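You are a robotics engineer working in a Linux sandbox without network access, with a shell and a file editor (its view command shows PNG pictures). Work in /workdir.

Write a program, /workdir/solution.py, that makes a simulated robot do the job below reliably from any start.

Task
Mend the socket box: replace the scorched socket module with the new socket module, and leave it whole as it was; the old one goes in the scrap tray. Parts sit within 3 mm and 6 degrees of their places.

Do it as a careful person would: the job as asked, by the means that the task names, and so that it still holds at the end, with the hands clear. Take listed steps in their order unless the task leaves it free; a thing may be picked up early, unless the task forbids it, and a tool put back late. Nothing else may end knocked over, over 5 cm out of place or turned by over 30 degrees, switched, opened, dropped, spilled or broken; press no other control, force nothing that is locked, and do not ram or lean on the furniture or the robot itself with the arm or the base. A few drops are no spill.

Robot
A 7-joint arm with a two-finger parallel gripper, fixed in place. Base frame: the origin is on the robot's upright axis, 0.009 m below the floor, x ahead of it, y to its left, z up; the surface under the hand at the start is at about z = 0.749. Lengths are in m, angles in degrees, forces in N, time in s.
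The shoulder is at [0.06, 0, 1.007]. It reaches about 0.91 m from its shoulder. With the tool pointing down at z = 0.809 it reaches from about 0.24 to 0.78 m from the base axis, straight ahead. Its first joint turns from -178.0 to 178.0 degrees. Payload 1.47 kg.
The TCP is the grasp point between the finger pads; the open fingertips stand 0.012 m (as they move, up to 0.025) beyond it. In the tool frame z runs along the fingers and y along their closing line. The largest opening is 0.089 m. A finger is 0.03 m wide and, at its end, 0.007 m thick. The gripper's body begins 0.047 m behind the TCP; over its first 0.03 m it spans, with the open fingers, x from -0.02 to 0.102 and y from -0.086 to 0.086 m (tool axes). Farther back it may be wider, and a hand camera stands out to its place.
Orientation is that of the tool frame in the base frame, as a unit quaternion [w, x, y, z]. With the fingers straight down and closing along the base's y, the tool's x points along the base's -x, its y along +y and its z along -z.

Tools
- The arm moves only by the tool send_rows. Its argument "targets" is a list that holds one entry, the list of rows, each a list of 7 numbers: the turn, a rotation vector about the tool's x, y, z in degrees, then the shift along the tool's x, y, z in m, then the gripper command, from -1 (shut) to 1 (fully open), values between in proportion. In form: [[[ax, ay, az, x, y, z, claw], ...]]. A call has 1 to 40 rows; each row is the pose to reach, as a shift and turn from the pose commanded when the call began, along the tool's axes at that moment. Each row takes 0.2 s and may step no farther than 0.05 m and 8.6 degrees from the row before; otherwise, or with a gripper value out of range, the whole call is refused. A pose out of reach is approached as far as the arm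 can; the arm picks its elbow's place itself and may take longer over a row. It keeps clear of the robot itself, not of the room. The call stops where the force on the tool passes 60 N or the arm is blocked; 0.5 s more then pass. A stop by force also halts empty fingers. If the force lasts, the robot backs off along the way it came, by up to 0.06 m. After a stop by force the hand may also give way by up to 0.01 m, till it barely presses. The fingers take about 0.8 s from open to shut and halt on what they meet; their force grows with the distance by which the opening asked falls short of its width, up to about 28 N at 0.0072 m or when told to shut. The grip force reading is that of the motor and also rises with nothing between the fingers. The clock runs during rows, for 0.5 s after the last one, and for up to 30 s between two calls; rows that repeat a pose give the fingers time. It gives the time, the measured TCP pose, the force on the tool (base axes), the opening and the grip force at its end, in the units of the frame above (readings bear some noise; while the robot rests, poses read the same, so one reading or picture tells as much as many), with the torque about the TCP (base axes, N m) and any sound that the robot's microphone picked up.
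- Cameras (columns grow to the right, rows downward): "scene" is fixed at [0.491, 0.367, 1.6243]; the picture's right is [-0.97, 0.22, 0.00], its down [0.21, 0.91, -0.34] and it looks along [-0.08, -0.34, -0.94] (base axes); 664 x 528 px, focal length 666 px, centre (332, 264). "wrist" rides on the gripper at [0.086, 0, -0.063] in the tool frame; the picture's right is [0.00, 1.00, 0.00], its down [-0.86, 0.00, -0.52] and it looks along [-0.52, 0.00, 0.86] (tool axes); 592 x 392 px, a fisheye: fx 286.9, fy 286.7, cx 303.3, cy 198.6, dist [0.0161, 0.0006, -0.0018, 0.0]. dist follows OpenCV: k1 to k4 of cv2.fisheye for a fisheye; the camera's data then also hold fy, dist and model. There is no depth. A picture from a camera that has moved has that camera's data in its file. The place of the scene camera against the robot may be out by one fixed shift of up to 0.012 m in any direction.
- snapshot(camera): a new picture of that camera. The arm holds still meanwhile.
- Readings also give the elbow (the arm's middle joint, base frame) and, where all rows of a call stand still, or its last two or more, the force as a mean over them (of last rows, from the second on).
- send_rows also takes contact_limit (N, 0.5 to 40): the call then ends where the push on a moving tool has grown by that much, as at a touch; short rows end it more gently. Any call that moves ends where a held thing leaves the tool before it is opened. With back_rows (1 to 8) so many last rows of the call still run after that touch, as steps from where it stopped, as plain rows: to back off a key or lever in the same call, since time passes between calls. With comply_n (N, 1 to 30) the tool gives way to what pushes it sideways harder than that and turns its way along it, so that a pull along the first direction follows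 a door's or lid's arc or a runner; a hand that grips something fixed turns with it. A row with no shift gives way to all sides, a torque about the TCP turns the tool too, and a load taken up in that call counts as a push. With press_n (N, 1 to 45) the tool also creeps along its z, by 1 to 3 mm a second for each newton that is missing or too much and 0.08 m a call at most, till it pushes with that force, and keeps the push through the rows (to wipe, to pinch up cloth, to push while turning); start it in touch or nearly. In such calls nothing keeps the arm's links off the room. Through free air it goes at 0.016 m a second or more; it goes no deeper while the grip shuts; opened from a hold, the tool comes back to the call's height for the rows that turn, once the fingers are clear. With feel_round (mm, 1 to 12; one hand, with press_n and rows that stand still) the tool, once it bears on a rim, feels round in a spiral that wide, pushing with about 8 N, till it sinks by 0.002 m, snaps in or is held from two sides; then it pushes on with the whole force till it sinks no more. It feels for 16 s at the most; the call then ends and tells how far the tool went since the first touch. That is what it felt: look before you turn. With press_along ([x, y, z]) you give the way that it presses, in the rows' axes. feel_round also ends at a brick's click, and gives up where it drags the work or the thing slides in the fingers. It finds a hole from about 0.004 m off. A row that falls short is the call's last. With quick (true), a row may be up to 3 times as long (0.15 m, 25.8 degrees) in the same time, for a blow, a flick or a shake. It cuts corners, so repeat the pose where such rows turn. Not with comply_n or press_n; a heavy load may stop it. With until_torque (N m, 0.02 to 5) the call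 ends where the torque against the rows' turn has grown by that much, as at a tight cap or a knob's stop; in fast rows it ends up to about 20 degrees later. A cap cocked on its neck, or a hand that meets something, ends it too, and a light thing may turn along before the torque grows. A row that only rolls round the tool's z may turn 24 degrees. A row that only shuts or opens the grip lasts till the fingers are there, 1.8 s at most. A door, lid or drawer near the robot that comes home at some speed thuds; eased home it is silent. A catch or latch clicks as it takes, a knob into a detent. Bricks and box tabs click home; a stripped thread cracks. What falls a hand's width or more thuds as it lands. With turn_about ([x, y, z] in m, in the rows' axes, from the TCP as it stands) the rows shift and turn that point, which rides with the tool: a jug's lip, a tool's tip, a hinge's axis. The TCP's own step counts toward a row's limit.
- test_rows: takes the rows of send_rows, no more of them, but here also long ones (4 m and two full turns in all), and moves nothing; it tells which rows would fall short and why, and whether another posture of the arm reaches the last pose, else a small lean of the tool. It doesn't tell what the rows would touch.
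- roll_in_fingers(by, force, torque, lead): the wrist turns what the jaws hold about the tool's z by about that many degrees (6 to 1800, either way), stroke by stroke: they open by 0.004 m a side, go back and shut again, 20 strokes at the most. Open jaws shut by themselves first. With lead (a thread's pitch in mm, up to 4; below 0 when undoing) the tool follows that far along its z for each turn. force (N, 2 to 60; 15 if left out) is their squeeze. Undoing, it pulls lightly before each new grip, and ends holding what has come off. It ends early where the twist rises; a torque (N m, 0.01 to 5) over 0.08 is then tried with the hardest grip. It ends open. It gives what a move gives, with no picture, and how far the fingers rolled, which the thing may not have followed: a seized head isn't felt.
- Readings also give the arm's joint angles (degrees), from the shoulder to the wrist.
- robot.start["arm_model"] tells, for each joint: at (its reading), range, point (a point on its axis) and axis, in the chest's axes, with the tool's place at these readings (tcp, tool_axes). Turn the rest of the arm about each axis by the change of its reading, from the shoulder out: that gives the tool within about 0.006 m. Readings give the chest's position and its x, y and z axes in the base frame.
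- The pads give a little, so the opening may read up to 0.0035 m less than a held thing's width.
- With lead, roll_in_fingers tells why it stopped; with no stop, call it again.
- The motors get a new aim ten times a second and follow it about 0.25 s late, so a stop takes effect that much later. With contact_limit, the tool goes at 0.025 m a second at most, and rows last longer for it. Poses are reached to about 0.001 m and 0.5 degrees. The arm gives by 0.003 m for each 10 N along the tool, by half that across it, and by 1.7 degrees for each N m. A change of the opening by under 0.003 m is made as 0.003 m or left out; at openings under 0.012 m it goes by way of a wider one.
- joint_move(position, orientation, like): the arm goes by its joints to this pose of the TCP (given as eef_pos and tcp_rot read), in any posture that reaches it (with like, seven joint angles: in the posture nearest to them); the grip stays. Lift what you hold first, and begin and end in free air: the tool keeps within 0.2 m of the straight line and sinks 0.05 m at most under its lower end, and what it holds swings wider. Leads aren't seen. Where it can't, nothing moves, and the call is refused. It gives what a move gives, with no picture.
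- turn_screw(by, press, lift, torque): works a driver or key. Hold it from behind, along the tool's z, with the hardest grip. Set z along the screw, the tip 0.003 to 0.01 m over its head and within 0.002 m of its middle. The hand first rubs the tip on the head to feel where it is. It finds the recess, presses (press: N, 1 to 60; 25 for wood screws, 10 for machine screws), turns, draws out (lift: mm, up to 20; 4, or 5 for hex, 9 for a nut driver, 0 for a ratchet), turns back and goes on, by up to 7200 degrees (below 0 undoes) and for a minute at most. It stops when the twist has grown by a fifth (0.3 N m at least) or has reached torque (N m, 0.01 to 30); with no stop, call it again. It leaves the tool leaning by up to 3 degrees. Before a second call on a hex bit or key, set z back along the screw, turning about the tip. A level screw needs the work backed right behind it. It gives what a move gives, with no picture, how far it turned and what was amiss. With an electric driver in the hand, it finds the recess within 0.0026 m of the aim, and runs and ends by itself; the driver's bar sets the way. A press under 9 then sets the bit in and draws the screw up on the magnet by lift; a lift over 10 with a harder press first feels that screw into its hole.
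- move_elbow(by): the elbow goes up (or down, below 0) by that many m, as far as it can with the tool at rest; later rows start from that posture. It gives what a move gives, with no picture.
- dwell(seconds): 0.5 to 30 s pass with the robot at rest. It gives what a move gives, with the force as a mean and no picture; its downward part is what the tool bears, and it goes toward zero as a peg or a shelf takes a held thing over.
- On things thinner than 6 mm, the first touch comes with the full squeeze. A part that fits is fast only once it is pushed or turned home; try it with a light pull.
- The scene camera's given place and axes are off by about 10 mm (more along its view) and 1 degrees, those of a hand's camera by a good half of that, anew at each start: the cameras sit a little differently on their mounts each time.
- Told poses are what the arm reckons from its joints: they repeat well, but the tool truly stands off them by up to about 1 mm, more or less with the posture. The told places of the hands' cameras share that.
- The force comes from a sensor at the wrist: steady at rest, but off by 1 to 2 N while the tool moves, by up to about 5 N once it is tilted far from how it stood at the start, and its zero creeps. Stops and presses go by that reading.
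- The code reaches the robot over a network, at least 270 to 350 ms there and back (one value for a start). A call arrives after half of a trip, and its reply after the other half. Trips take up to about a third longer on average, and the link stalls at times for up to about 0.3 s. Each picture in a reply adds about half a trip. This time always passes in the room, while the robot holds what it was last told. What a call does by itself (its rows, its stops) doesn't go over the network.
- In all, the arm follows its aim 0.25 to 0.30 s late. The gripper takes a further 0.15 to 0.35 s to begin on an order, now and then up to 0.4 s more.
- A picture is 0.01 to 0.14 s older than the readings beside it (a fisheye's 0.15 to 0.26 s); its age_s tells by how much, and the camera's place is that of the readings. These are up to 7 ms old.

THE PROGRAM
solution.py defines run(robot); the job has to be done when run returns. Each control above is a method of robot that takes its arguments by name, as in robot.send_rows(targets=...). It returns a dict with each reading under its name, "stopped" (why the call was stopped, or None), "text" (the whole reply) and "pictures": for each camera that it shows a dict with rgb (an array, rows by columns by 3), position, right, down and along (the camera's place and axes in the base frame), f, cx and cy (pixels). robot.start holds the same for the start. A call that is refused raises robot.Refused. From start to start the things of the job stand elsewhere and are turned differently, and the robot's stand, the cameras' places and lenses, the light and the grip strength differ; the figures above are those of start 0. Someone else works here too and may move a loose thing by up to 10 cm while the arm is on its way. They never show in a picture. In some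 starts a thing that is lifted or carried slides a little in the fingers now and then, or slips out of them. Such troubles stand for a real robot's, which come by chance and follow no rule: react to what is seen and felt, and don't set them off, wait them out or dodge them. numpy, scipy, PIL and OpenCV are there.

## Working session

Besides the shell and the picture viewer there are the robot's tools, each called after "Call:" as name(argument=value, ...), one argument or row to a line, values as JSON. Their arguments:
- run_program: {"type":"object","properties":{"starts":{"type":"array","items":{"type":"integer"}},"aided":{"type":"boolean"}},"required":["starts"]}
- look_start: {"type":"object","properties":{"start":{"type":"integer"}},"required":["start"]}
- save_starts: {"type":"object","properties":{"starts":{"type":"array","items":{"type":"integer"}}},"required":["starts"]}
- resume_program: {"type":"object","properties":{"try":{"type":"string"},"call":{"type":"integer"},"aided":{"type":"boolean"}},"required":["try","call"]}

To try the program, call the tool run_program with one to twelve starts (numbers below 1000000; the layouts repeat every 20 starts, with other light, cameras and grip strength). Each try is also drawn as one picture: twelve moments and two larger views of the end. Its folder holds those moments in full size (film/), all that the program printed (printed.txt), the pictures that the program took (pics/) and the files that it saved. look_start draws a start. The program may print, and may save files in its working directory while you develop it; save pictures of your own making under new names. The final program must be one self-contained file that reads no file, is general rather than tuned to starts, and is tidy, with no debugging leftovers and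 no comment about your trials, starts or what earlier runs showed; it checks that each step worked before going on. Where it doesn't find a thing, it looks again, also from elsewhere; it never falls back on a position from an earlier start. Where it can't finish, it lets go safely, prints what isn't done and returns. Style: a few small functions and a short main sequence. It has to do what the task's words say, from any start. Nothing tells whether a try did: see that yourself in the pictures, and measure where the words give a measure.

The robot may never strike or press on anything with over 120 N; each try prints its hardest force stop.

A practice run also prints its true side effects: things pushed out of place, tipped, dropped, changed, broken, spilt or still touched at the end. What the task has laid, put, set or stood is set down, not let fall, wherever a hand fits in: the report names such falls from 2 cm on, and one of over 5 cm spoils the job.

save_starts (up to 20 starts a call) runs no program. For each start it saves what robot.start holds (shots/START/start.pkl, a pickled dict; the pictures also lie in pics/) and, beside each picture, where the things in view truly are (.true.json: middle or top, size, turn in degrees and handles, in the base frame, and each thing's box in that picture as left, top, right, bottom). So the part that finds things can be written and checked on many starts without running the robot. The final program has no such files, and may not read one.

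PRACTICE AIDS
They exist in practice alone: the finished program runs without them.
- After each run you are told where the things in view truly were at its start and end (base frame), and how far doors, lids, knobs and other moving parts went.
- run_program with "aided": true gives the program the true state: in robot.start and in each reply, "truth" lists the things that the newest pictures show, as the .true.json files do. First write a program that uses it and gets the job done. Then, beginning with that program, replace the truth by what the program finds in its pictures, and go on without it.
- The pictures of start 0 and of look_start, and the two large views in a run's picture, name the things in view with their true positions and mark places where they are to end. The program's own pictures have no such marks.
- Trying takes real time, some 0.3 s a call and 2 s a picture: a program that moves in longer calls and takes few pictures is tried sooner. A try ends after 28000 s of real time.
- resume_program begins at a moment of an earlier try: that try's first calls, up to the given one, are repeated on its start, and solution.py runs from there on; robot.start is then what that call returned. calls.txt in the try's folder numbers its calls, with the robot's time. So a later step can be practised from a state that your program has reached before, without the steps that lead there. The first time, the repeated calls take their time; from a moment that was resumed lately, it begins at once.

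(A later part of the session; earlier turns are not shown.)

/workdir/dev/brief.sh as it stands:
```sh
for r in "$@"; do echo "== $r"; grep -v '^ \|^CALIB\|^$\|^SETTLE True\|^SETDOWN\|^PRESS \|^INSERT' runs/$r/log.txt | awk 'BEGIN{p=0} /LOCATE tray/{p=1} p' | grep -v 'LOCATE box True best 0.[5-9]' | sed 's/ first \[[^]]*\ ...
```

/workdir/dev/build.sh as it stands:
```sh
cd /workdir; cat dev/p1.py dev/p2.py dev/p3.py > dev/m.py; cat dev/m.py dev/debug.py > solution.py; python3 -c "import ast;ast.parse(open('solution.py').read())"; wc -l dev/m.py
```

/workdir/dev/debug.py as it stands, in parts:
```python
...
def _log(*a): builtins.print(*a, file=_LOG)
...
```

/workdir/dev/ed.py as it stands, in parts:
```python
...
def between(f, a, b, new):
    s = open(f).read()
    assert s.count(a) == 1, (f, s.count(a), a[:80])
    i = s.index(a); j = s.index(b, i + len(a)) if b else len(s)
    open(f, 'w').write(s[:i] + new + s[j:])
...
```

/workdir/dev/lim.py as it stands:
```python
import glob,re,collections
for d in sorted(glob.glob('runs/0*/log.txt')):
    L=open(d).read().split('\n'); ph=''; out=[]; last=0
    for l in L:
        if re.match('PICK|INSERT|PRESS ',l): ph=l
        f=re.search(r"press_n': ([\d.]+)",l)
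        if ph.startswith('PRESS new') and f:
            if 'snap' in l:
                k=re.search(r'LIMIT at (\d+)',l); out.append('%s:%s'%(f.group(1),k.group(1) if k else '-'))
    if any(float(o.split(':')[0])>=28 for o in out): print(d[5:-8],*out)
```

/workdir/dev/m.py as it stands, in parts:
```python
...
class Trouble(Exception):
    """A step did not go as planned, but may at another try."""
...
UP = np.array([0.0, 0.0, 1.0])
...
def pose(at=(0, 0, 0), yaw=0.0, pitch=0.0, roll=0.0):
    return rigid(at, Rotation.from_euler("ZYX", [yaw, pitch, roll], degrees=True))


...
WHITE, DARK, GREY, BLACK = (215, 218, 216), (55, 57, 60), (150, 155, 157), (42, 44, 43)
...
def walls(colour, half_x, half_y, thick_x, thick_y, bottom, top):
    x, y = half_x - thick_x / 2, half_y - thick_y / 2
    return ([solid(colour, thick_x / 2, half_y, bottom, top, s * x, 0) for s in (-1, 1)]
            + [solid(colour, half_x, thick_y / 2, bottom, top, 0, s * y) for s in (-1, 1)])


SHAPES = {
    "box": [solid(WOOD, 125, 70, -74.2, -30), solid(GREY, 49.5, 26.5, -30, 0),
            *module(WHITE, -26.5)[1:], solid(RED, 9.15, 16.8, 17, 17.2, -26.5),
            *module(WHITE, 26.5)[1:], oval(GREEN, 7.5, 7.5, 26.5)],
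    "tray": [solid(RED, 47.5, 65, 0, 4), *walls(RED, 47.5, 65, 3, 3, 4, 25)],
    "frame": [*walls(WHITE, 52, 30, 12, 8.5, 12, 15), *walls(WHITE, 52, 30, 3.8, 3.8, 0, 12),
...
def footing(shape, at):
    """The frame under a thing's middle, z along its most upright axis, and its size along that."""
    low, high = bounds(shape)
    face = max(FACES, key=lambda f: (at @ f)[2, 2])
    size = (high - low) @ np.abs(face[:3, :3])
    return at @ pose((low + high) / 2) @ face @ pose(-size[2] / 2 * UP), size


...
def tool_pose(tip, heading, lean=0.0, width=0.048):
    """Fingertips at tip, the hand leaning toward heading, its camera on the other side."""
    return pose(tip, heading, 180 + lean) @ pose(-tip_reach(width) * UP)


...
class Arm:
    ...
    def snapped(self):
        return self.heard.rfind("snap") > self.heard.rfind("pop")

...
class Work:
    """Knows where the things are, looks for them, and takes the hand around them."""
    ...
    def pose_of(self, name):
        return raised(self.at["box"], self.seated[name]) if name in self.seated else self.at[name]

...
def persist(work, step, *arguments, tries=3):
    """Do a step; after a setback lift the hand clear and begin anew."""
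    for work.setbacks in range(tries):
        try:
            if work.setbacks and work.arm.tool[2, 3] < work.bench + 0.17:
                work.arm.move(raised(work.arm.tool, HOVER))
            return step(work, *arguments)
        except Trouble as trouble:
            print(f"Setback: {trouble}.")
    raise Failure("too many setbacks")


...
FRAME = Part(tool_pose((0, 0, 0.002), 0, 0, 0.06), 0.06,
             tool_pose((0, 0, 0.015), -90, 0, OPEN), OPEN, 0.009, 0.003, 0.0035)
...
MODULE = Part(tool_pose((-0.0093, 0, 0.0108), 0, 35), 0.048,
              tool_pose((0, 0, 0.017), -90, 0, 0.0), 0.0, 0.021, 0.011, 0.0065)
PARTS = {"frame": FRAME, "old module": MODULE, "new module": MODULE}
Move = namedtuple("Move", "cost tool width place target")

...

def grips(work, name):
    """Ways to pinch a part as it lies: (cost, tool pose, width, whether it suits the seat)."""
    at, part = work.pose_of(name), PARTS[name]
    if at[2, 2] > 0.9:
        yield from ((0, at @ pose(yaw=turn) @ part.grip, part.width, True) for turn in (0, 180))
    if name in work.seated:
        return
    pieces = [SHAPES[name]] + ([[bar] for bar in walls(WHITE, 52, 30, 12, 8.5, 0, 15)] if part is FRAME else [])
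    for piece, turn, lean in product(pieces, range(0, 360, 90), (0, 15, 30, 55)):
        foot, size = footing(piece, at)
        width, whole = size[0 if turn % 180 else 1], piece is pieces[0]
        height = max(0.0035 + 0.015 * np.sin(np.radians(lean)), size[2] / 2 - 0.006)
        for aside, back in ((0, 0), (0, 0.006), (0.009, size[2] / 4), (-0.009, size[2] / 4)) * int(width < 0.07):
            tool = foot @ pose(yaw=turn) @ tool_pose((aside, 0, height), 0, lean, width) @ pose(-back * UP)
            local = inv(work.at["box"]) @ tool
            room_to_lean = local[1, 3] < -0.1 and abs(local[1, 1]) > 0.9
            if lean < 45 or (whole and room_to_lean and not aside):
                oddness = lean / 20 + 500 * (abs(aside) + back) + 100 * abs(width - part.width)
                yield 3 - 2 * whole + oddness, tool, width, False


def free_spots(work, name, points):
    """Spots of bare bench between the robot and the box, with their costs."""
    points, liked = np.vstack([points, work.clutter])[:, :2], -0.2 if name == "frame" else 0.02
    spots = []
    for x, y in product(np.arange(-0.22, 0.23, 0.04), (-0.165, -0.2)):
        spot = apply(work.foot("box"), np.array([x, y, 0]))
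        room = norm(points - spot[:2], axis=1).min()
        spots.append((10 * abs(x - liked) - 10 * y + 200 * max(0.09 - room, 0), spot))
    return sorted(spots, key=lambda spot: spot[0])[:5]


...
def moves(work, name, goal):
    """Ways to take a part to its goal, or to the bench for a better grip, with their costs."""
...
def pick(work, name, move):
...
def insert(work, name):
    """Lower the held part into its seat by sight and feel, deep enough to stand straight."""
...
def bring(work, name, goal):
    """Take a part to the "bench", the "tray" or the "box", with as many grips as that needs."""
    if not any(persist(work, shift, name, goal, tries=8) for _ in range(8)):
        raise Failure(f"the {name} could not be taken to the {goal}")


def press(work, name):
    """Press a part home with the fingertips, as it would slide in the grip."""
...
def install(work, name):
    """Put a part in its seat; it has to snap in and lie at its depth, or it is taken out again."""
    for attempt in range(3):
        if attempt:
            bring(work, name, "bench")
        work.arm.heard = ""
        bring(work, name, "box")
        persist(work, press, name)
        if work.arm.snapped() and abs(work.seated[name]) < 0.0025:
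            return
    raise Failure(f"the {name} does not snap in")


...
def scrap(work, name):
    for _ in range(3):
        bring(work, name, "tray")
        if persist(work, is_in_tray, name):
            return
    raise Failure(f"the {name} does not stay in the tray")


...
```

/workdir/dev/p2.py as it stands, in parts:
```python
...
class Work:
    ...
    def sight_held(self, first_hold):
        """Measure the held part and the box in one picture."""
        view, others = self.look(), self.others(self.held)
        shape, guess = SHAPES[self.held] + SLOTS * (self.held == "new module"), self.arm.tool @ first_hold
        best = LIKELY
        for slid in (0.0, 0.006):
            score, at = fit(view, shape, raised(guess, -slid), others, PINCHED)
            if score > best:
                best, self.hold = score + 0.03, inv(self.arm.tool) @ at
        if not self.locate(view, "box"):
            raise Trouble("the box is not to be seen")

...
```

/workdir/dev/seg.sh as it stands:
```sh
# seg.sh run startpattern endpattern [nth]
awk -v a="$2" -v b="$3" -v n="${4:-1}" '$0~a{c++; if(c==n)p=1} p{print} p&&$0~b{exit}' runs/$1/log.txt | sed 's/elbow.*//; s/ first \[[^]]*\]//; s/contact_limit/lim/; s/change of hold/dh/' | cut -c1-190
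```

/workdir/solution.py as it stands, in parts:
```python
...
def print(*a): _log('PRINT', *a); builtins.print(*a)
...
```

View /workdir/runs/043_start46/film.png

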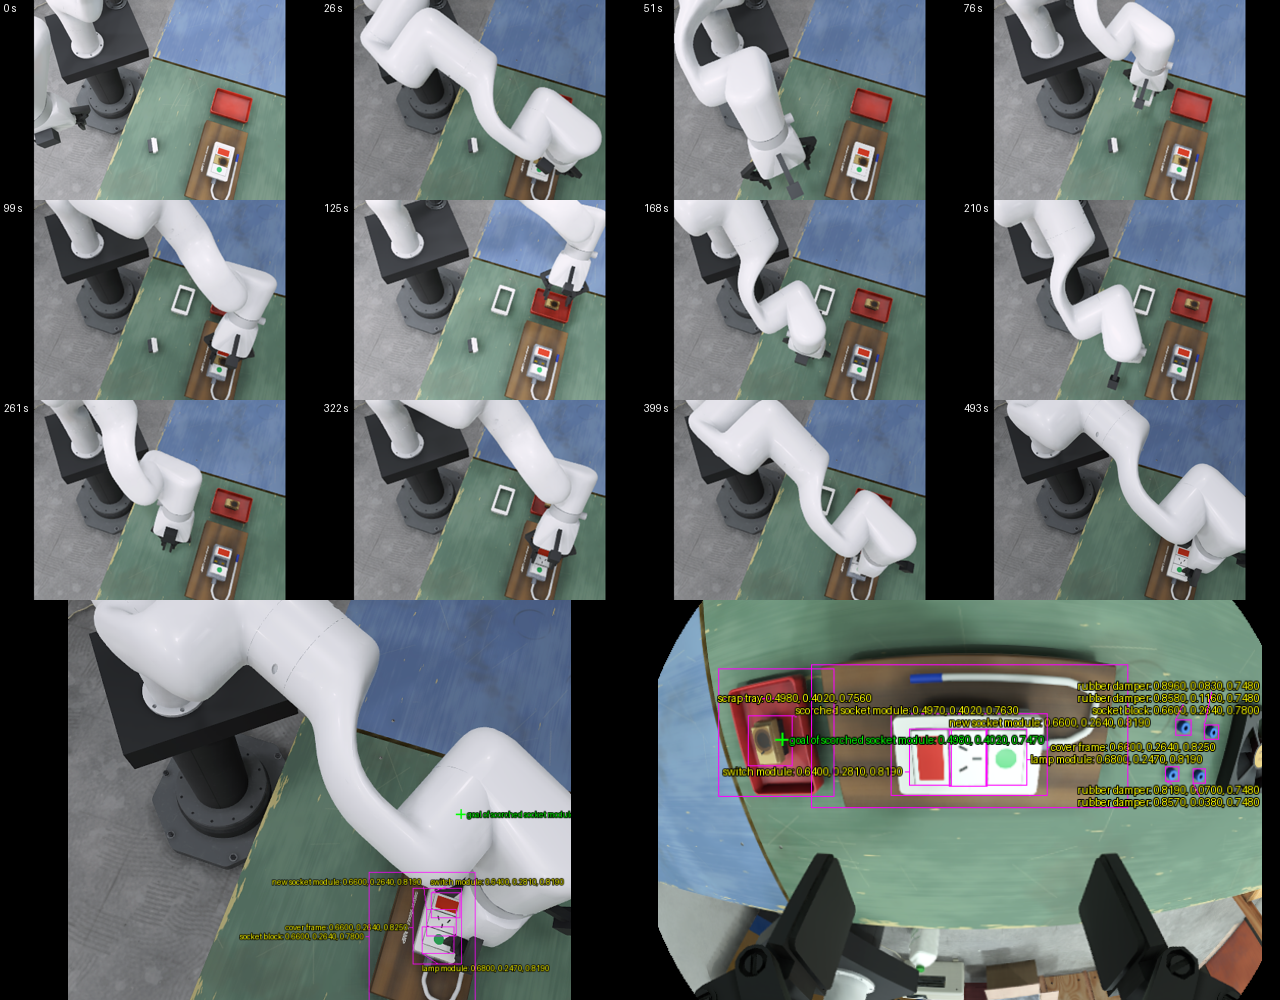

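```bash
cd /workdir && for r in runs/043_*; do echo $r $(grep -h "^SEAT\|^PRESSED\|^CPU" $r/log.txt | sed 's/new module/new/; s/None//' | tr '\n' ';') SHORT $(grep -c SHORT $r/log.txt); done; python3 dev/lim.py 2>&1 | tail -20
```

```text
runs/043_start43 SEAT new 4.5 ;PRESSED new 0.8;SEAT frame 2.2 ;PRESSED frame 1.5;CPU 30; SHORT 0
runs/043_start44 SEAT new 3.8 ;PRESSED new 0.5;SEAT frame 0.2 snap;PRESSED frame -0.1;CPU 29; SHORT 0
runs/043_start45 SEAT new 4.8 ;PRESSED new 0.2;SEAT frame 1.5 ;PRESSED frame 0.5;CPU 35; SHORT 0
runs/043_start46 SEAT new 3.8 ;PRESSED new 0.5;SEAT frame 1.0 ;PRESSED frame 0.7;CPU 59; SHORT 0
runs/043_start47 SEAT new 4.4 ;PRESSED new 1.1;SEAT frame 1.0 ;PRESSED frame 0.6;CPU 29; SHORT 0
runs/043_start48 SEAT new 4.2 ;PRESSED new -0.2;SEAT frame 1.5 ;PRESSED frame 0.9;CPU 27; SHORT 0
runs/043_start49 SEAT new 4.7 ;PRESSED new 0.6;SEAT frame 1.8 ;PRESSED frame 1.7;CPU 43; SHORT 0
runs/043_start50 SEAT new 4.2 ;PRESSED new 0.6;SEAT frame 1.5 ;PRESSED frame 0.2;CPU 43; SHORT 0
runs/043_start51 SEAT new 3.1 ;PRESSED new 0.6;SEAT frame 1.3 ;PRESSED frame 1.0;CPU 38; SHORT 0
runs/043_start52 SEAT new 4.1 ;PRESSED new 0.3;SEAT frame 1.2 ;PRESSED frame 0.1;CPU 34; SHORT 0
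runs/043_start53 SEAT new 3.5 ;PRESSED new 0.4;SEAT frame 1.5 ;PRESSED frame 0.5;CPU 33; SHORT 0
runs/043_start54 SEAT new 4.1 ;PRESSED new 0.8;SEAT frame 1.6 ;PRESSED frame 0.8;CPU 28; SHORT 0
033_start11 33:- 37:- 37:- 37:60 37:68 37:- 37:60 37:60 33:60 37:- 37:60
035_start11 37:- 37:82 37:- 37:- 37:- 37:- 37:- 37:- 37:60 37:- 37:69
035_start13 33:- 33:- 33:63 33:- 33:- 33:69 33:83 33:- 33:- 33:- 33:-
035_start14 28:- 28:- 28:- 28:- 28:- 28:- 28:60 28:60 28:60 28:- 28:60
035_start9 33:- 37:- 37:- 33:- 37:- 37:- 33:76 33:- 33:- 37:60 33:-
038_start17 37:60
039_start22 28:-
039_start23 37:99
039_start25 37:62
039_start26 28:-
040_start33 33:-
040_start35 37:63
040_start36 28:60
041_start37 33:-
042_start38 37:-
043_start43 28:-
043_start47 28:-
043_start48 33:-
043_start49 33:-
043_start53 37:-
```

```bash
cd /workdir && cat dev/x_cycle.py dev/lim.py dev/cyc.sh; ls runs | sed 's/_start.*//' | uniq -c | tr '\n' ' '; sh dev/seg.sh 039_start23 "^PRESS new" "^PRESSED" | cut -c1-190; ls runs/039_start23
```

```text
_rng = np.random.default_rng(1)
_OFF = [np.zeros(3)]
_sight = Work.sight_held
def _biased(self, h):
    _sight(self, h); self.hold = self.hold @ pose(_OFF[0])
Work.sight_held = _biased
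def cycle(work, name):
    move = min((m for m in moves(work, name, "box") if m.place == "box"), key=lambda m: m.cost)
    pick(work, name, move)
    work.arm.heard = ""
    insert(work, name)
def cycles(work, name, n):
    for k in range(n):
        _OFF[0] = np.array([*_rng.uniform(-0.0013, 0.0013, 2), 0]) * (k % 2)
        _log("STRAT", name, np.round(_OFF[0][:2] * 1000, 1))
        try:
            cycle(work, name); press(work, name)
            if not work.arm.snapped(): raise Trouble("no snap")
        except Trouble as e:
            _log("TROUBLE", e); _OFF[0] = np.zeros(3)
            bring(work, name, "bench"); install(work, name)
    _OFF[0] = np.zeros(3)
def _run(robot):
    work = Work(robot)
    persist(work, spot_box); persist(work, measure_box); persist(work, survey)
    bring(work, "frame", "bench"); scrap(work, "old module"); install(work, "new module")
    cycles(work, "new module", 10)
    install(work, "frame")
    cycles(work, "frame", 8)
import glob,re,collections
for d in sorted(glob.glob('runs/0*/log.txt')):
    L=open(d).read().split('\n'); ph=''; out=[]; last=0
    for l in L:
        if re.match('PICK|INSERT|PRESS ',l): ph=l
        f=re.search(r"press_n': ([\d.]+)",l)
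        if ph.startswith('PRESS new') and f:
            if 'snap' in l:
                k=re.search(r'LIMIT at (\d+)',l); out.append('%s:%s'%(f.group(1),k.group(1) if k else '-'))
    if any(float(o.split(':')[0])>=28 for o in out): print(d[5:-8],*out)
for r in "$@"; do echo "== $r"; awk '/^STRAT/{$1=""; off=$0} /^TROUBLE|^PRINT|Error/{print} /^INSERT/{p=1; s=""; r=0; e=""} p==1&&/feel True/{s=s" touch "$NF-2} p==1&&/press_n.: 3}/{r++} /^SEAT/{seat=($2=="new"?$4:$3); p=2} p==2&&/feel True/{t=$NF-3} p==2&&/snap/{match($0,/press_n.: [0-9]+/); e=substr($0,RSTART+10,RLENGTH-10)} /LIMIT/{match($0,/LIMIT at [0-9]+/); e=e" "substr($0,RSTART,RLENGTH)} /^LOCATE box/{b=$0; sub(/.*\] \[/,"[",b); sub(/ tilt.*/,"",b)} /^PRESSED/{print off, s, "rubs", r, "seat", seat, "top", t, "snap", e, "end", $NF, b; p=0; off=""}' runs/$r/log.txt; done
      1 003       1 004       1 005       1 006       1 007       1 008       1 009       1 010       1 011       1 012       8 013       1 014       2 015       3 016       1 017       3 018       1 019       6 020       1 021       4 022       2 023       1 024       1 025       1 026       1 027       1 028       1 029       4 030       1 031       1 032       2 033       1 034       4 035       1 036       1 037       6 038      12 039       6 040       4 041       6 042      12 043 PRESS new module
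  #195 t278  [0.5289, -0.0124, 0.9038] F [-0.2, -0.4, 0.4] M [0.07, -0.05, 0.02] w 0.0 g 20.1   
  #197 t281  [0.529, -0.0122, 0.9041] F [-0.1, -0.1, 0.0] M [0.02, -0.03, 0.02] w 0.0 g 20.3   
  #199 t284  [0.529, -0.0158, 0.9041] F [-0.3, -0.3, 0.1] M [0.04, -0.04, 0.01] w 0.0 g 20.6   
  #201 t286  [0.5298, -0.0157, 0.8937] F [-0.3, -0.2, 0.1] M [0.03, -0.04, 0.01] w 0.0 g 19.9   
  #202 shot 17
LOCATE box True best 0.54 of 5 [529.0, -15.5, 812.0] y-95.0 tilt0.1
  #203 t289 {'lim': 4.0} [0.5285, -0.0151, 0.8814] F [-0.2, -0.4, 0.0] M [0.05, -0.02, 0.01] w 0.0 g 19.7   
    feel False [-0.5, 0.45, 0.18]
  #204 t292 {'lim': 4.0} [0.529, -0.0157, 0.8594] F [-1.0, -0.2, 1.3] M [0.03, -0.02, 0.0] w 0.0 g 20.7 stopped in row 10: touch  
    feel True [-0.05, -0.15, 9.18]
  #205 t294 {'press_n': 10} [0.5292, -0.0155, 0.8593] F [-1.7, -0.5, 10.2] M [0.07, 0.01, 0.0] w 0.0 g 20.5   
  #206 t296 {'press_n': 16} [0.5295, -0.0149, 0.8588] F [-3.1, 0.7, 17.0] M [0.1, 0.09, -0.01] w 0.0 g 19.1   
  #207 t298 {'press_n': 22} [0.5295, -0.0144, 0.8585] F [-2.8, 0.4, 22.8] M [0.02, 0.07, -0.01] w 0.0 g 19.0   
  #208 t300 {'press_n': 28} [0.5296, -0.0144, 0.8576] F [-2.6, -0.3, 28.7] M [0.01, 0.04, 0.0] w 0.0 g 18.5   
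  #209 t302 {'press_n': 33} [0.5294, -0.0143, 0.8573] F [-1.6, -0.6, 32.6] M [0.0, 0.06, 0.0] w 0.0 g 19.0   
  #210 t304 {'press_n': 37} [0.5295, -0.0151, 0.8538] F [0.0, -0.1, 0.0] M [0.01, 0.0, 0.0] w 0.0 g 20.2 stopped in row 3: LIMIT at 99 N (the readings are from after the stop) [('heard', 'sn
  #212 t305  [0.5283, -0.0152, 0.893] F [0.0, -0.4, 0.0] M [0.05, -0.01, 0.0] w 0.0 g 20.8   
PRESSED new module None 0.6
calls.txt
film
film.png
log.txt
pics
printed.txt
shots.pkl
solution.py
```

```bash
cd /workdir && for r in 023 024 025 026 027 028 029 030 031 032 033 034 035 036 037; do d=$(ls -d runs/${r}_* | head -1); echo "$d: $(grep -h STRAT $d/log.txt 2>/dev/null | head -12 | cut -c7-40 | tr '\n' '|' | cut -c1-260)"; done; cat dev/strat.sh; grep -h "LIMIT at" runs/*/log.txt | grep -o "LIMIT at [0-9]*" | awk '{print $3}' | sort -n | tr '\n' ' '; grep -l "LIMIT at 10" runs/*/log.txt
```

```text
runs/023_start1: 
runs/024_start1: 
runs/025_start1: 
runs/026_start1: strat_45|strat_rows|strat_45|strat_rows|strat_45|strat_rows|strat_45|strat_rows|strat_45|strat_rows|
runs/027_start1: 
runs/028_start1: lim46|lim53|lim46|lim53|lim46|lim53|lim46|lim53|lim46|lim53|lim46|lim53|
runs/029_start1: lim46|
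runs/030_start0: strat_fine|strat_fine|strat_fine|strat_fine|strat_fine|strat_fine|strat_fine|strat_fine|strat_fine|strat_fine|strat_fine|strat_fine|
runs/031_start9: 
runs/032_start11: 
runs/033_start11: new module [0. 0.]|new module [-0.9  1.2]|new module [-0. -0.]|new module [ 0.9 -0.2]|new module [ 0. -0.]|new module [0.7 0.1]|new module [-0.  0.]|new module [-0.5 -0.1]|new module [-0. -0.]|new module [-0.8 -0.6]|frame [ 0. -0.]|frame [-0.   1.2]|
runs/034_start9: 
runs/035_start11: new module [0. 0.]|new module [-0.9  1.2]|new module [-0. -0.]|new module [ 0.9 -0.2]|new module [ 0. -0.]|new module [0.7 0.1]|new module [-0.  0.]|new module [-0.5 -0.1]|new module [-0. -0.]|new module [-0.8 -0.6]|frame [ 0. -0.]|frame [-0.   1.2]|
runs/036_start14: 
runs/037_start14: 
awk '/^STRAT/{print} /^TROUBLE/{print} /^PRESS new/{p=1} /^PRESSED/{p=0; print} p&&/snap|LIMIT/{print prev; print $0} {prev=$0}' runs/$1/log.txt | sed 's/elbow.*//; s/M \[[^]]*\]//' | cut -c1-190
60 60 60 60 60 60 60 60 60 60 60 60 60 60 60 60 60 60 60 60 60 60 60 61 62 62 63 63 63 64 64 66 66 66 66 68 69 69 71 72 73 74 75 76 76 80 80 81 82 82 83 93 94 99 104 runs/028_start1/log.txt
```

```bash
cd /workdir && cp dev/m.py dev/m_043.py && cat > dev/x_lean.py <<'EOF'
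def cycle(work, name):
    move = min((m for m in moves(work, name, "box") if m.place == "box"), key=lambda m: m.cost)
    pick(work, name, move)
    work.arm.heard = ""
    insert(work, name)
def _lean(a):
    _log("STRAT", a)
    PARTS["new module"] = MODULE._replace(press=tool_pose((0, 0.015 * np.cos(np.radians(a)), 0.017 + 0.015 * np.sin(np.radians(a))), -90, a, 0.0))
def cycles(work, name, n):
    for k in range(n):
        _lean(LEANS[k % len(LEANS)])
        try:
            cycle(work, name); press(work, name)
            if not work.arm.snapped(): raise Trouble("no snap")
        except Trouble as e:
            _log("TROUBLE", e)
            bring(work, name, "bench"); install(work, name)
        work.seated[name] = 0.0
def _run(robot):
    work = Work(robot)
    persist(work, spot_box); persist(work, measure_box); persist(work, survey)
    _lean(LEANS[-1])
    bring(work, "frame", "bench"); scrap(work, "old module"); install(work, "new module")
    cycles(work, "new module", 11)
LEANS = (30, 50)
EOF
cat dev/m.py dev/debug.py dev/x_lean.py > solution.py
```

```text
(no output)
```

Call:
run_program(
  starts=[23,11],
  aided=true,
)

```text
start 23: the program crashed; ended at 609 s after 405 calls; force stops 0; side effects: none; picture: runs/044_start23/film.png
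truly, at the start (base frame, m): switch module middle [0.532, 0.01, 0.814], turned -95.0 degrees; new socket module middle [0.4, -0.148, 0.751], turned -86.0 degrees; lamp module middle [0.527, -0.043, 0.814], turned -95.0 degrees; cover frame middle [0.53, -0.017, 0.82], turned -95.0 degrees; scorched socket module middle [0.53, -0.017, 0.814], turned -95.0 degrees; mod scrap top [0.547, 0.196, 0.742], turned -95.0 degrees; socket block middle [0.53, -0.017, 0.775], turned -95.0 degrees; scrap tray middle [0.547, 0.196, 0.751], turned -95.0 degrees; rubber damper middle [0.464, -0.259, 0.743], turned 85.0 degrees; rubber damper middle [0.524, -0.264, 0.743], turned 85.0 degrees
truly, at the end (base frame, m): switch module middle [0.531, 0.011, 0.814], turned -95.0 degrees; new socket module middle [0.529, -0.016, 0.814], turned -95.0 degrees; lamp module middle [0.527, -0.042, 0.814], turned -95.0 degrees; cover frame middle [0.381, 0.177, 0.746], turned -95.0 degrees; scorched socket module middle [0.548, 0.196, 0.757], turned -95.0 degrees; mod scrap top [0.547, 0.196, 0.742], turned -95.0 degrees; socket block middle [0.529, -0.016, 0.775], turned -95.0 degrees; scrap tray middle [0.547, 0.196, 0.751], turned -95.0 degrees; rubber damper middle [0.524, -0.264, 0.743], turned 85.0 degrees; rubber damper middle [0.464, -0.259, 0.743], turned 85.0 degrees; rubber damper middle [0.52, -0.314, 0.743], turned 85.0 degrees; rubber damper middle [0.46, -0.309, 0.743], turned 85.0 degrees; square fan middle [0.496, -0.415, 0.751], turned -92.0 degrees
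Setback: the fingers missed the new module.
Setback: the fingers missed the new module.
Traceback (most recent call last):
  File "solution.py", line 1103, in run
    _run(_Rec(robot))
    ~~~~^^^^^^^^^^^^^
  File "solution.py", line 1131, in _run
    bring(work, "frame", "bench"); scrap(work, "old module"); install(work, "new module")
                                                              ~~~~~~~^^^^^^^^^^^^^^^^^^^^
  File "solution.py", line 1001, in install
    raise Failure(f"the {name} does not snap in")
<run_path>.Failure: the new module does not snap in

start 11: the program ran to its end; ended at 1457 s after 929 calls; force stops 4, the hardest at 65 N; side effects: none; picture: runs/044_start11/film.png
truly, at the start (base frame, m): switch module middle [0.542, 0.423, 0.822], turned -54.0 degrees; new socket module middle [0.503, 0.282, 0.758], turned -90.0 degrees; lamp module middle [0.573, 0.38, 0.822], turned -54.0 degrees; cover frame middle [0.558, 0.402, 0.827], turned -54.0 degrees; scorched socket module middle [0.558, 0.402, 0.822], turned -54.0 degrees; mod scrap top [0.432, 0.574, 0.75], turned -54.0 degrees; socket block middle [0.558, 0.402, 0.783], turned -54.0 degrees; scrap tray middle [0.432, 0.574, 0.758], turned -54.0 degrees
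truly, at the end (base frame, m): switch module middle [0.53, 0.411, 0.822], turned -52.0 degrees; new socket module middle [0.546, 0.39, 0.822], turned -52.0 degrees; lamp module middle [0.562, 0.369, 0.822], turned -52.0 degrees; cover frame middle [0.319, 0.45, 0.753], turned -54.0 degrees; scorched socket module middle [0.432, 0.574, 0.762], turned 126.0 degrees; mod scrap top [0.433, 0.575, 0.75], turned -54.0 degrees; socket block middle [0.546, 0.39, 0.783], turned -52.0 degrees; scrap tray middle [0.433, 0.575, 0.758], turned -54.0 degrees; rubber damper middle [0.666, 0.176, 0.751], turned 126.0 degrees; rubber damper middle [0.715, 0.211, 0.751], turned 126.0 degrees; rubber damper middle [0.696, 0.135, 0.751], turned 126.0 degrees; rubber damper middle [0.744, 0.17, 0.751], turned 126.0 degrees; square fan middle [0.793, 0.078, 0.758], turned -51.0 degrees
Setback: a part slipped in the fingers.
Setback: a part slipped in the fingers.
```

```bash
cd /workdir && sh dev/cyc.sh 044_start23 044_start11 | cut -c1-130; sh dev/seg.sh 044_start23 "^PRESS new" "^PRESSED" | cut -c1-150 | tail -18;  sh dev/seg.sh 044_start11 "^PRESS new" "^PRESSED" 2| cut -c1-150 | tail -16; sh dev/brief.sh 044_start23 | tail -32 | head -22
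```

```text
== 044_start23
 50  touch 9.84 rubs 0 seat 4.1 top 5.49 snap 45 end -5.2 [529.5, -15.3, 812.7] y-94.7
PRINT Setback: the fingers missed the new module.
  touch 9.61 rubs 0 seat 4.1 top 5.42 snap 45 end -5.1 [529.5, -15.2, 812.7] y-94.7
PRINT Setback: the fingers missed the new module.
  touch 10.74 rubs 0 seat 3.6 top 5.34 snap 45 end -4.9 [528.8, -15.0, 812.7] y-94.6
== 044_start11
PRINT Setback: a part slipped in the fingers.
PRINT Setback: a part slipped in the fingers.
 50  touch 9.64 rubs 0 seat 4.3 top 5.43 snap 37 end -1.5 [555.6, 400.7, 820.1] y-54.1
 30  touch 10.03 rubs 0 seat 4.9 top 5.8 snap 41 end -0.4 [554.9, 400.3, 820.1] y-53.9
 50  touch 9.65 rubs 0 seat 4.4 top 6.04 snap 37 end -1.1 [553.9, 399.0, 819.6] y-53.8
 30  touch 10.1 rubs 0 seat 4.8 top 5.37 snap 41 LIMIT at 60 end -0.5 [553.3, 398.1, 820.0] y-53.9
 50  touch 9.27 rubs 0 seat 3.9 top 5.35 snap 37 LIMIT at 60 end -0.9 [551.6, 398.4, 819.8] y-53.6
 30  touch 9.71 rubs 0 seat 4.3 top 5.19 snap 41 LIMIT at 65 end -0.6 [551.7, 396.6, 820.4] y-53.1
 50  touch 9.37 rubs 0 seat 4.3 top 5.69 snap 41 end -2.5 [549.6, 394.9, 820.0] y-53.1
 30  touch 10.48 rubs 0 seat 4.9 top 5.44 snap 41 end -0.5 [548.2, 393.3, 820.1] y-53.2
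 50  touch 10.23 rubs 0 seat 4.7 top 5.94 snap 41 end -2.5 [546.7, 391.7, 820.0] y-53.0
 30  touch 9.58 rubs 0 seat 4.3 top 5.68 snap 37 LIMIT at 60 end -0.4 [547.3, 392.0, 820.1] y-52.8
 50  touch 9.29 rubs 0 seat 3.7 top 5.33 snap 45 end -3.9 [545.2, 390.2, 820.0] y-52.5
 30  touch 10.02 rubs 0 seat 4.9 top 5.69 snap 41 end -0.2 [545.8, 389.7, 820.0] y-52.3
  #169 t257 {'lim': 4.0} [0.5215, -0.0145, 0.8622] F [-0.3, -0.6, 0.8] M [0.0, -0.05, 0.02] w 0.0 g 19.3 stopped in row 11: touch  
    feel True [0.96, 0.21, 8.49]
  #170 t259 {'press_n': 10} [0.5219, -0.0144, 0.862] F [0.0, 0.2, 9.0] M [0.0, -0.14, -0.01] w 0.0 g 19.0   
  #171 t261 {'press_n': 16} [0.5218, -0.0144, 0.8618] F [-0.6, -0.1, 15.1] M [-0.01, -0.19, 0.01] w 0.0 g 19.1   
  #172 t263 {'press_n': 22} [0.5219, -0.0141, 0.8611] F [-0.9, -0.9, 20.4] M [-0.04, -0.21, 0.11] w 0.0 g 18.8   
  #173 t265 {'press_n': 28} [0.5213, -0.014, 0.8612] F [-2.0, -0.1, 28.9] M [-0.01, -0.27, -0.06] w 0.0 g 19.1   
  #174 t267 {'press_n': 33} [0.5204, -0.014, 0.8603] F [-1.1, -0.5, 31.9] M [-0.05, -0.34, -0.02] w 0.0 g 19.1   
  #175 t269 {'press_n': 37} [0.5192, -0.0139, 0.8591] F [-3.0, -0.2, 37.7] M [-0.06, -0.4, -0.08] w 0.0 g 18.7   
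  #176 t271 {'press_n': 41} [0.5179, -0.0139, 0.8582] F [-1.0, -0.1, 39.2] M [-0.04, -0.51, -0.02] w 0.0 g 19.2   
  #177 t274 {'press_n': 45} [0.5152, -0.0133, 0.8533] F [-1.9, -0.4, 43.9] M [-0.06, -0.67, 0.02] w 0.0 g 18.9  [('heard', 'snap')] 
  #178 t276 {'press_n': 36.0} [0.5141, -0.0135, 0.8529] F [0.7, 0.0, 36.1] M [-0.05, -0.62, 0.02] w 0.0 g 19.2   
  #179 t278 {'press_n': 29.0} [0.5132, -0.0134, 0.8523] F [1.2, 0.2, 29.4] M [-0.03, -0.59, 0.03] w 0.0 g 19.2   
  #180 t280 {'press_n': 22.0} [0.5121, -0.0134, 0.8516] F [0.3, 1.4, 23.8] M [-0.01, -0.49, -0.04] w 0.0 g 19.1   
  #181 t282 {'press_n': 15.0} [0.5117, -0.0135, 0.8514] F [0.2, -0.1, 14.6] M [-0.03, -0.36, 0.03] w 0.0 g 18.9   
  #182 t284 {'press_n': 8.0} [0.5118, -0.0132, 0.8514] F [2.0, -0.1, 8.5] M [-0.02, -0.28, 0.07] w 0.0 g 19.1   
  #183 t286 {'press_n': 1.0} [0.5105, -0.0133, 0.8515] F [-0.1, -0.4, -0.3] M [-0.01, -0.09, 0.03] w 0.0 g 19.7   
  #185 t288  [0.5207, -0.0146, 0.8969] F [0.2, -0.4, -0.5] M [0.03, -0.05, 0.04] w 0.0 g 19.8   
PRESSED new module None -5.2
  #269 t410  [0.5567, 0.4008, 0.9054] F [0.8, 0.2, 0.1] M [-0.03, 0.08, 0.04] w 0.0 g 21.8   
  #270 shot 24
LOCATE box True best 0.45 of 5 [554.9, 400.3, 820.1] y-53.9 tilt0.1
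  #271 t414 {'lim': 4.0} [0.5549, 0.4004, 0.893] F [0.7, -0.1, 0.3] M [0.0, 0.09, 0.06] w 0.0 g 21.8   
    feel False [-0.63, -0.28, -0.6]
  #272 t417 {'lim': 4.0} [0.5556, 0.4007, 0.8714] F [0.6, -0.1, 0.7] M [0.02, 0.1, 0.06] w 0.0 g 22.0 stopped in row 11: touch  
    feel True [0.07, -0.0, 8.8]
  #273 t419 {'press_n': 10} [0.5565, 0.4014, 0.8713] F [-0.9, -1.6, 10.0] M [-0.04, 0.16, 0.08] w 0.0 g 22.2   
  #274 t421 {'press_n': 16} [0.5567, 0.4017, 0.871] F [-0.5, -2.0, 16.0] M [-0.03, 0.14, 0.08] w 0.0 g 21.8   
  #275 t423 {'press_n': 22} [0.5567, 0.4017, 0.8705] F [-0.6, -1.2, 21.0] M [-0.04, 0.13, 0.02] w 0.0 g 22.2   
  #276 t425 {'press_n': 28} [0.5564, 0.4016, 0.8704] F [-0.3, -0.8, 27.1] M [-0.02, 0.12, 0.02] w 0.0 g 22.0   
  #277 t427 {'press_n': 33} [0.556, 0.4014, 0.869] F [1.2, 0.6, 30.6] M [0.01, 0.09, 0.04] w 0.0 g 21.8   
  #278 t429 {'press_n': 37} [0.5558, 0.4013, 0.869] F [-0.1, -0.4, 36.5] M [-0.03, 0.1, 0.01] w 0.0 g 21.7   
  #279 t432 {'press_n': 41} [0.5541, 0.4001, 0.8652] F [0.3, -0.7, 1.9] M [-0.03, 0.14, 0.06] w 0.0 g 22.0 stopped in row 6: the arm was blocked [('he
  #281 t433  [0.5559, 0.4006, 0.905] F [0.7, 0.1, 0.0] M [0.0, 0.07, 0.04] w 0.0 g 22.5   
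PRESSED new module None -0.4
PICK new cost 31.5 lean 55 turn 86 w 0.048 -> bench [20.0, -165.0, -60.7] y-0.0 tilt0.1
LOCATE new 0.75 of 1 [364.2, -24.0, 749.8] y-94.4 tilt90.3
PICK new cost 2.8 lean 35 turn 89 w 0.048 -> box [0.0, -0.0, 0.0] y-0.0 tilt0.0
LOCATE new 0.74 of 1 [363.4, -23.4, 751.2] y-94.8 tilt0.2
SIGHT new in box [0.85, -0.22, 39.42] [-0.14, -0.78, 0.09] | dh [-0.2, -0.06, -0.58] [0.0, -0.5, 0.3]
SIGHT new in box [0.05, -0.15, 22.43] [-0.06, -0.41, -0.0] | dh [-0.21, -0.07, -0.55] [-0.03, -0.58, 0.21]
SEAT new 4.1 
PRESSED new None -5.2
PICK new cost 4.9 lean 35 turn 87 w 0.048 -> bench [20.0, -165.0, -60.7] y-0.0 tilt0.1
SEAT new 0.3 snap
PRINT Setback: the fingers missed the new.
PICK new cost 5.3 lean 35 turn 268 w 0.048 -> bench [20.0, -165.0, -60.7] y0.0 tilt0.1
PICK new cost 2.8 lean 35 turn 270 w 0.048 -> box [-0.0, 0.0, 0.0] y0.0 tilt0.0
LOCATE new 0.88 of 1 [363.2, -22.6, 751.2] y-94.6 tilt0.1
SIGHT new in box [0.61, 0.46, 38.69] [-0.14, -1.03, 0.28] | dh [-0.3, 0.27, -0.8] [-0.02, -0.61, 0.16]
SIGHT new in box [0.71, 0.17, 22.81] [-0.03, 0.44, 0.34] | dh [-0.47, 0.27, -0.82] [-0.04, 0.11, 0.17]
SEAT new 4.1 
PRESSED new None -5.1
PICK new cost 4.9 lean 35 turn 87 w 0.048 -> bench [20.0, -165.0, -60.7] y-0.0 tilt0.1
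SEAT new 0.6 snap
PRINT Setback: the fingers missed the new.
PICK new cost 5.4 lean 35 turn 268 w 0.048 -> bench [20.0, -165.0, -60.7] y0.0 tilt0.2
```

```bash
cd /workdir && cat > /tmp/e.py <<'EOF'
import sys; sys.path.insert(0,'dev'); from ed import *
between(P3, "def grips(work, name):", "\n\ndef free_spots", '''def pinches(shape, at):
    """Ways to pinch a lying shape from above, clear of what it lies on: (cost, tool pose, width, lean)."""
    foot, size = footing(shape, at)
    offsets = ((0, 0), (0, 0.006), (0.009, size[2] / 4), (-0.009, size[2] / 4))
    for turn, lean, (aside, back) in product(range(0, 360, 90), (0, 15, 30, 55), offsets):
        width = size[0 if turn % 180 else 1]
        height = max(0.0035 + 0.015 * np.sin(np.radians(lean)), size[2] / 2 - 0.006)
        if width < 0.07 and (lean < 45 or not aside):
            tool = foot @ pose(yaw=turn) @ tool_pose((aside, 0, height), 0, lean, width) @ pose(-back * UP)
            yield lean / 20 + 500 * (abs(aside) + back), tool, width, lean


def grips(work, name):
    """Ways to take a part as it lies: (cost, tool pose, width, whether it suits the seat)."""
    at, part = work.pose_of(name), PARTS[name]
    if at[2, 2] > 0.9:
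        yield from ((0, at @ pose(yaw=turn) @ part.grip, part.width, True) for turn in (0, 180))
    if name in work.seated:
        return
    for piece in [SHAPES[name]] + (FRAME_BARS if part is FRAME else []):
        whole = piece is SHAPES[name]
        for cost, tool, width, lean in pinches(piece, at):
            local = inv(work.at["box"]) @ tool
            room_to_lean = local[1, 3] < -0.1 and abs(local[1, 1]) > 0.9
            if lean < 45 or (whole and room_to_lean):
                yield cost + (1 if whole else 3) + 100 * abs(width - part.width), tool, width, False
''')
sub(P3, '''Move = namedtuple(''', '''FRAME_BARS = [[bar] for bar in walls(WHITE, 52, 30, 12, 8.5, 0, 15)]
Move = namedtuple(''')
sub(P3, "abs(work.seated[name]) < 0.0025", "abs(work.seated[name]) < 0.003")
sub(P3, """    for work.setbacks in range(tries):
        try:
            if work.setbacks and work""", """    for setbacks in range(tries):
        work.setbacks = setbacks
        try:
            if setbacks and work""")
EOF
python3 /tmp/e.py; sh dev/build.sh; cp dev/m.py solution.py; python3 -m pyflakes solution.py 2>&1 | head; awk '{ if (length($0)>118) print FILENAME": "FNR": "length($0) }' solution.py; grep -n -i "truth\|open(\|pickle\|start [0-9]\|trial\|debug\|TODO" solution.py; python3 - <<'EOF'
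import ast,re
s=open('/workdir/solution.py').read(); t=ast.parse(s)
names=[n.name for n in ast.walk(t) if isinstance(n,(ast.FunctionDef,ast.ClassDef))]+[x.id for n in t.body if isinstance(n,ast.Assign) for tg in n.targets for x in ast.walk(tg) if isinstance(x,ast.Name)]
print('unused:',[n for n in names if len(re.findall(r'\b%s\b'%n,s))<2])
print(sorted([(n.end_lineno-n.lineno+1,n.name) for n in ast.walk(t) if isinstance(n,ast.FunctionDef)])[-6:])
EOF
```

```text
1055 dev/m.py
python3.13: No module named pyflakes
unused: []
[(19, 'locate'), (19, 'measure_box'), (21, 'pick'), (22, 'run'), (23, 'insert'), (24, 'moves')]
```

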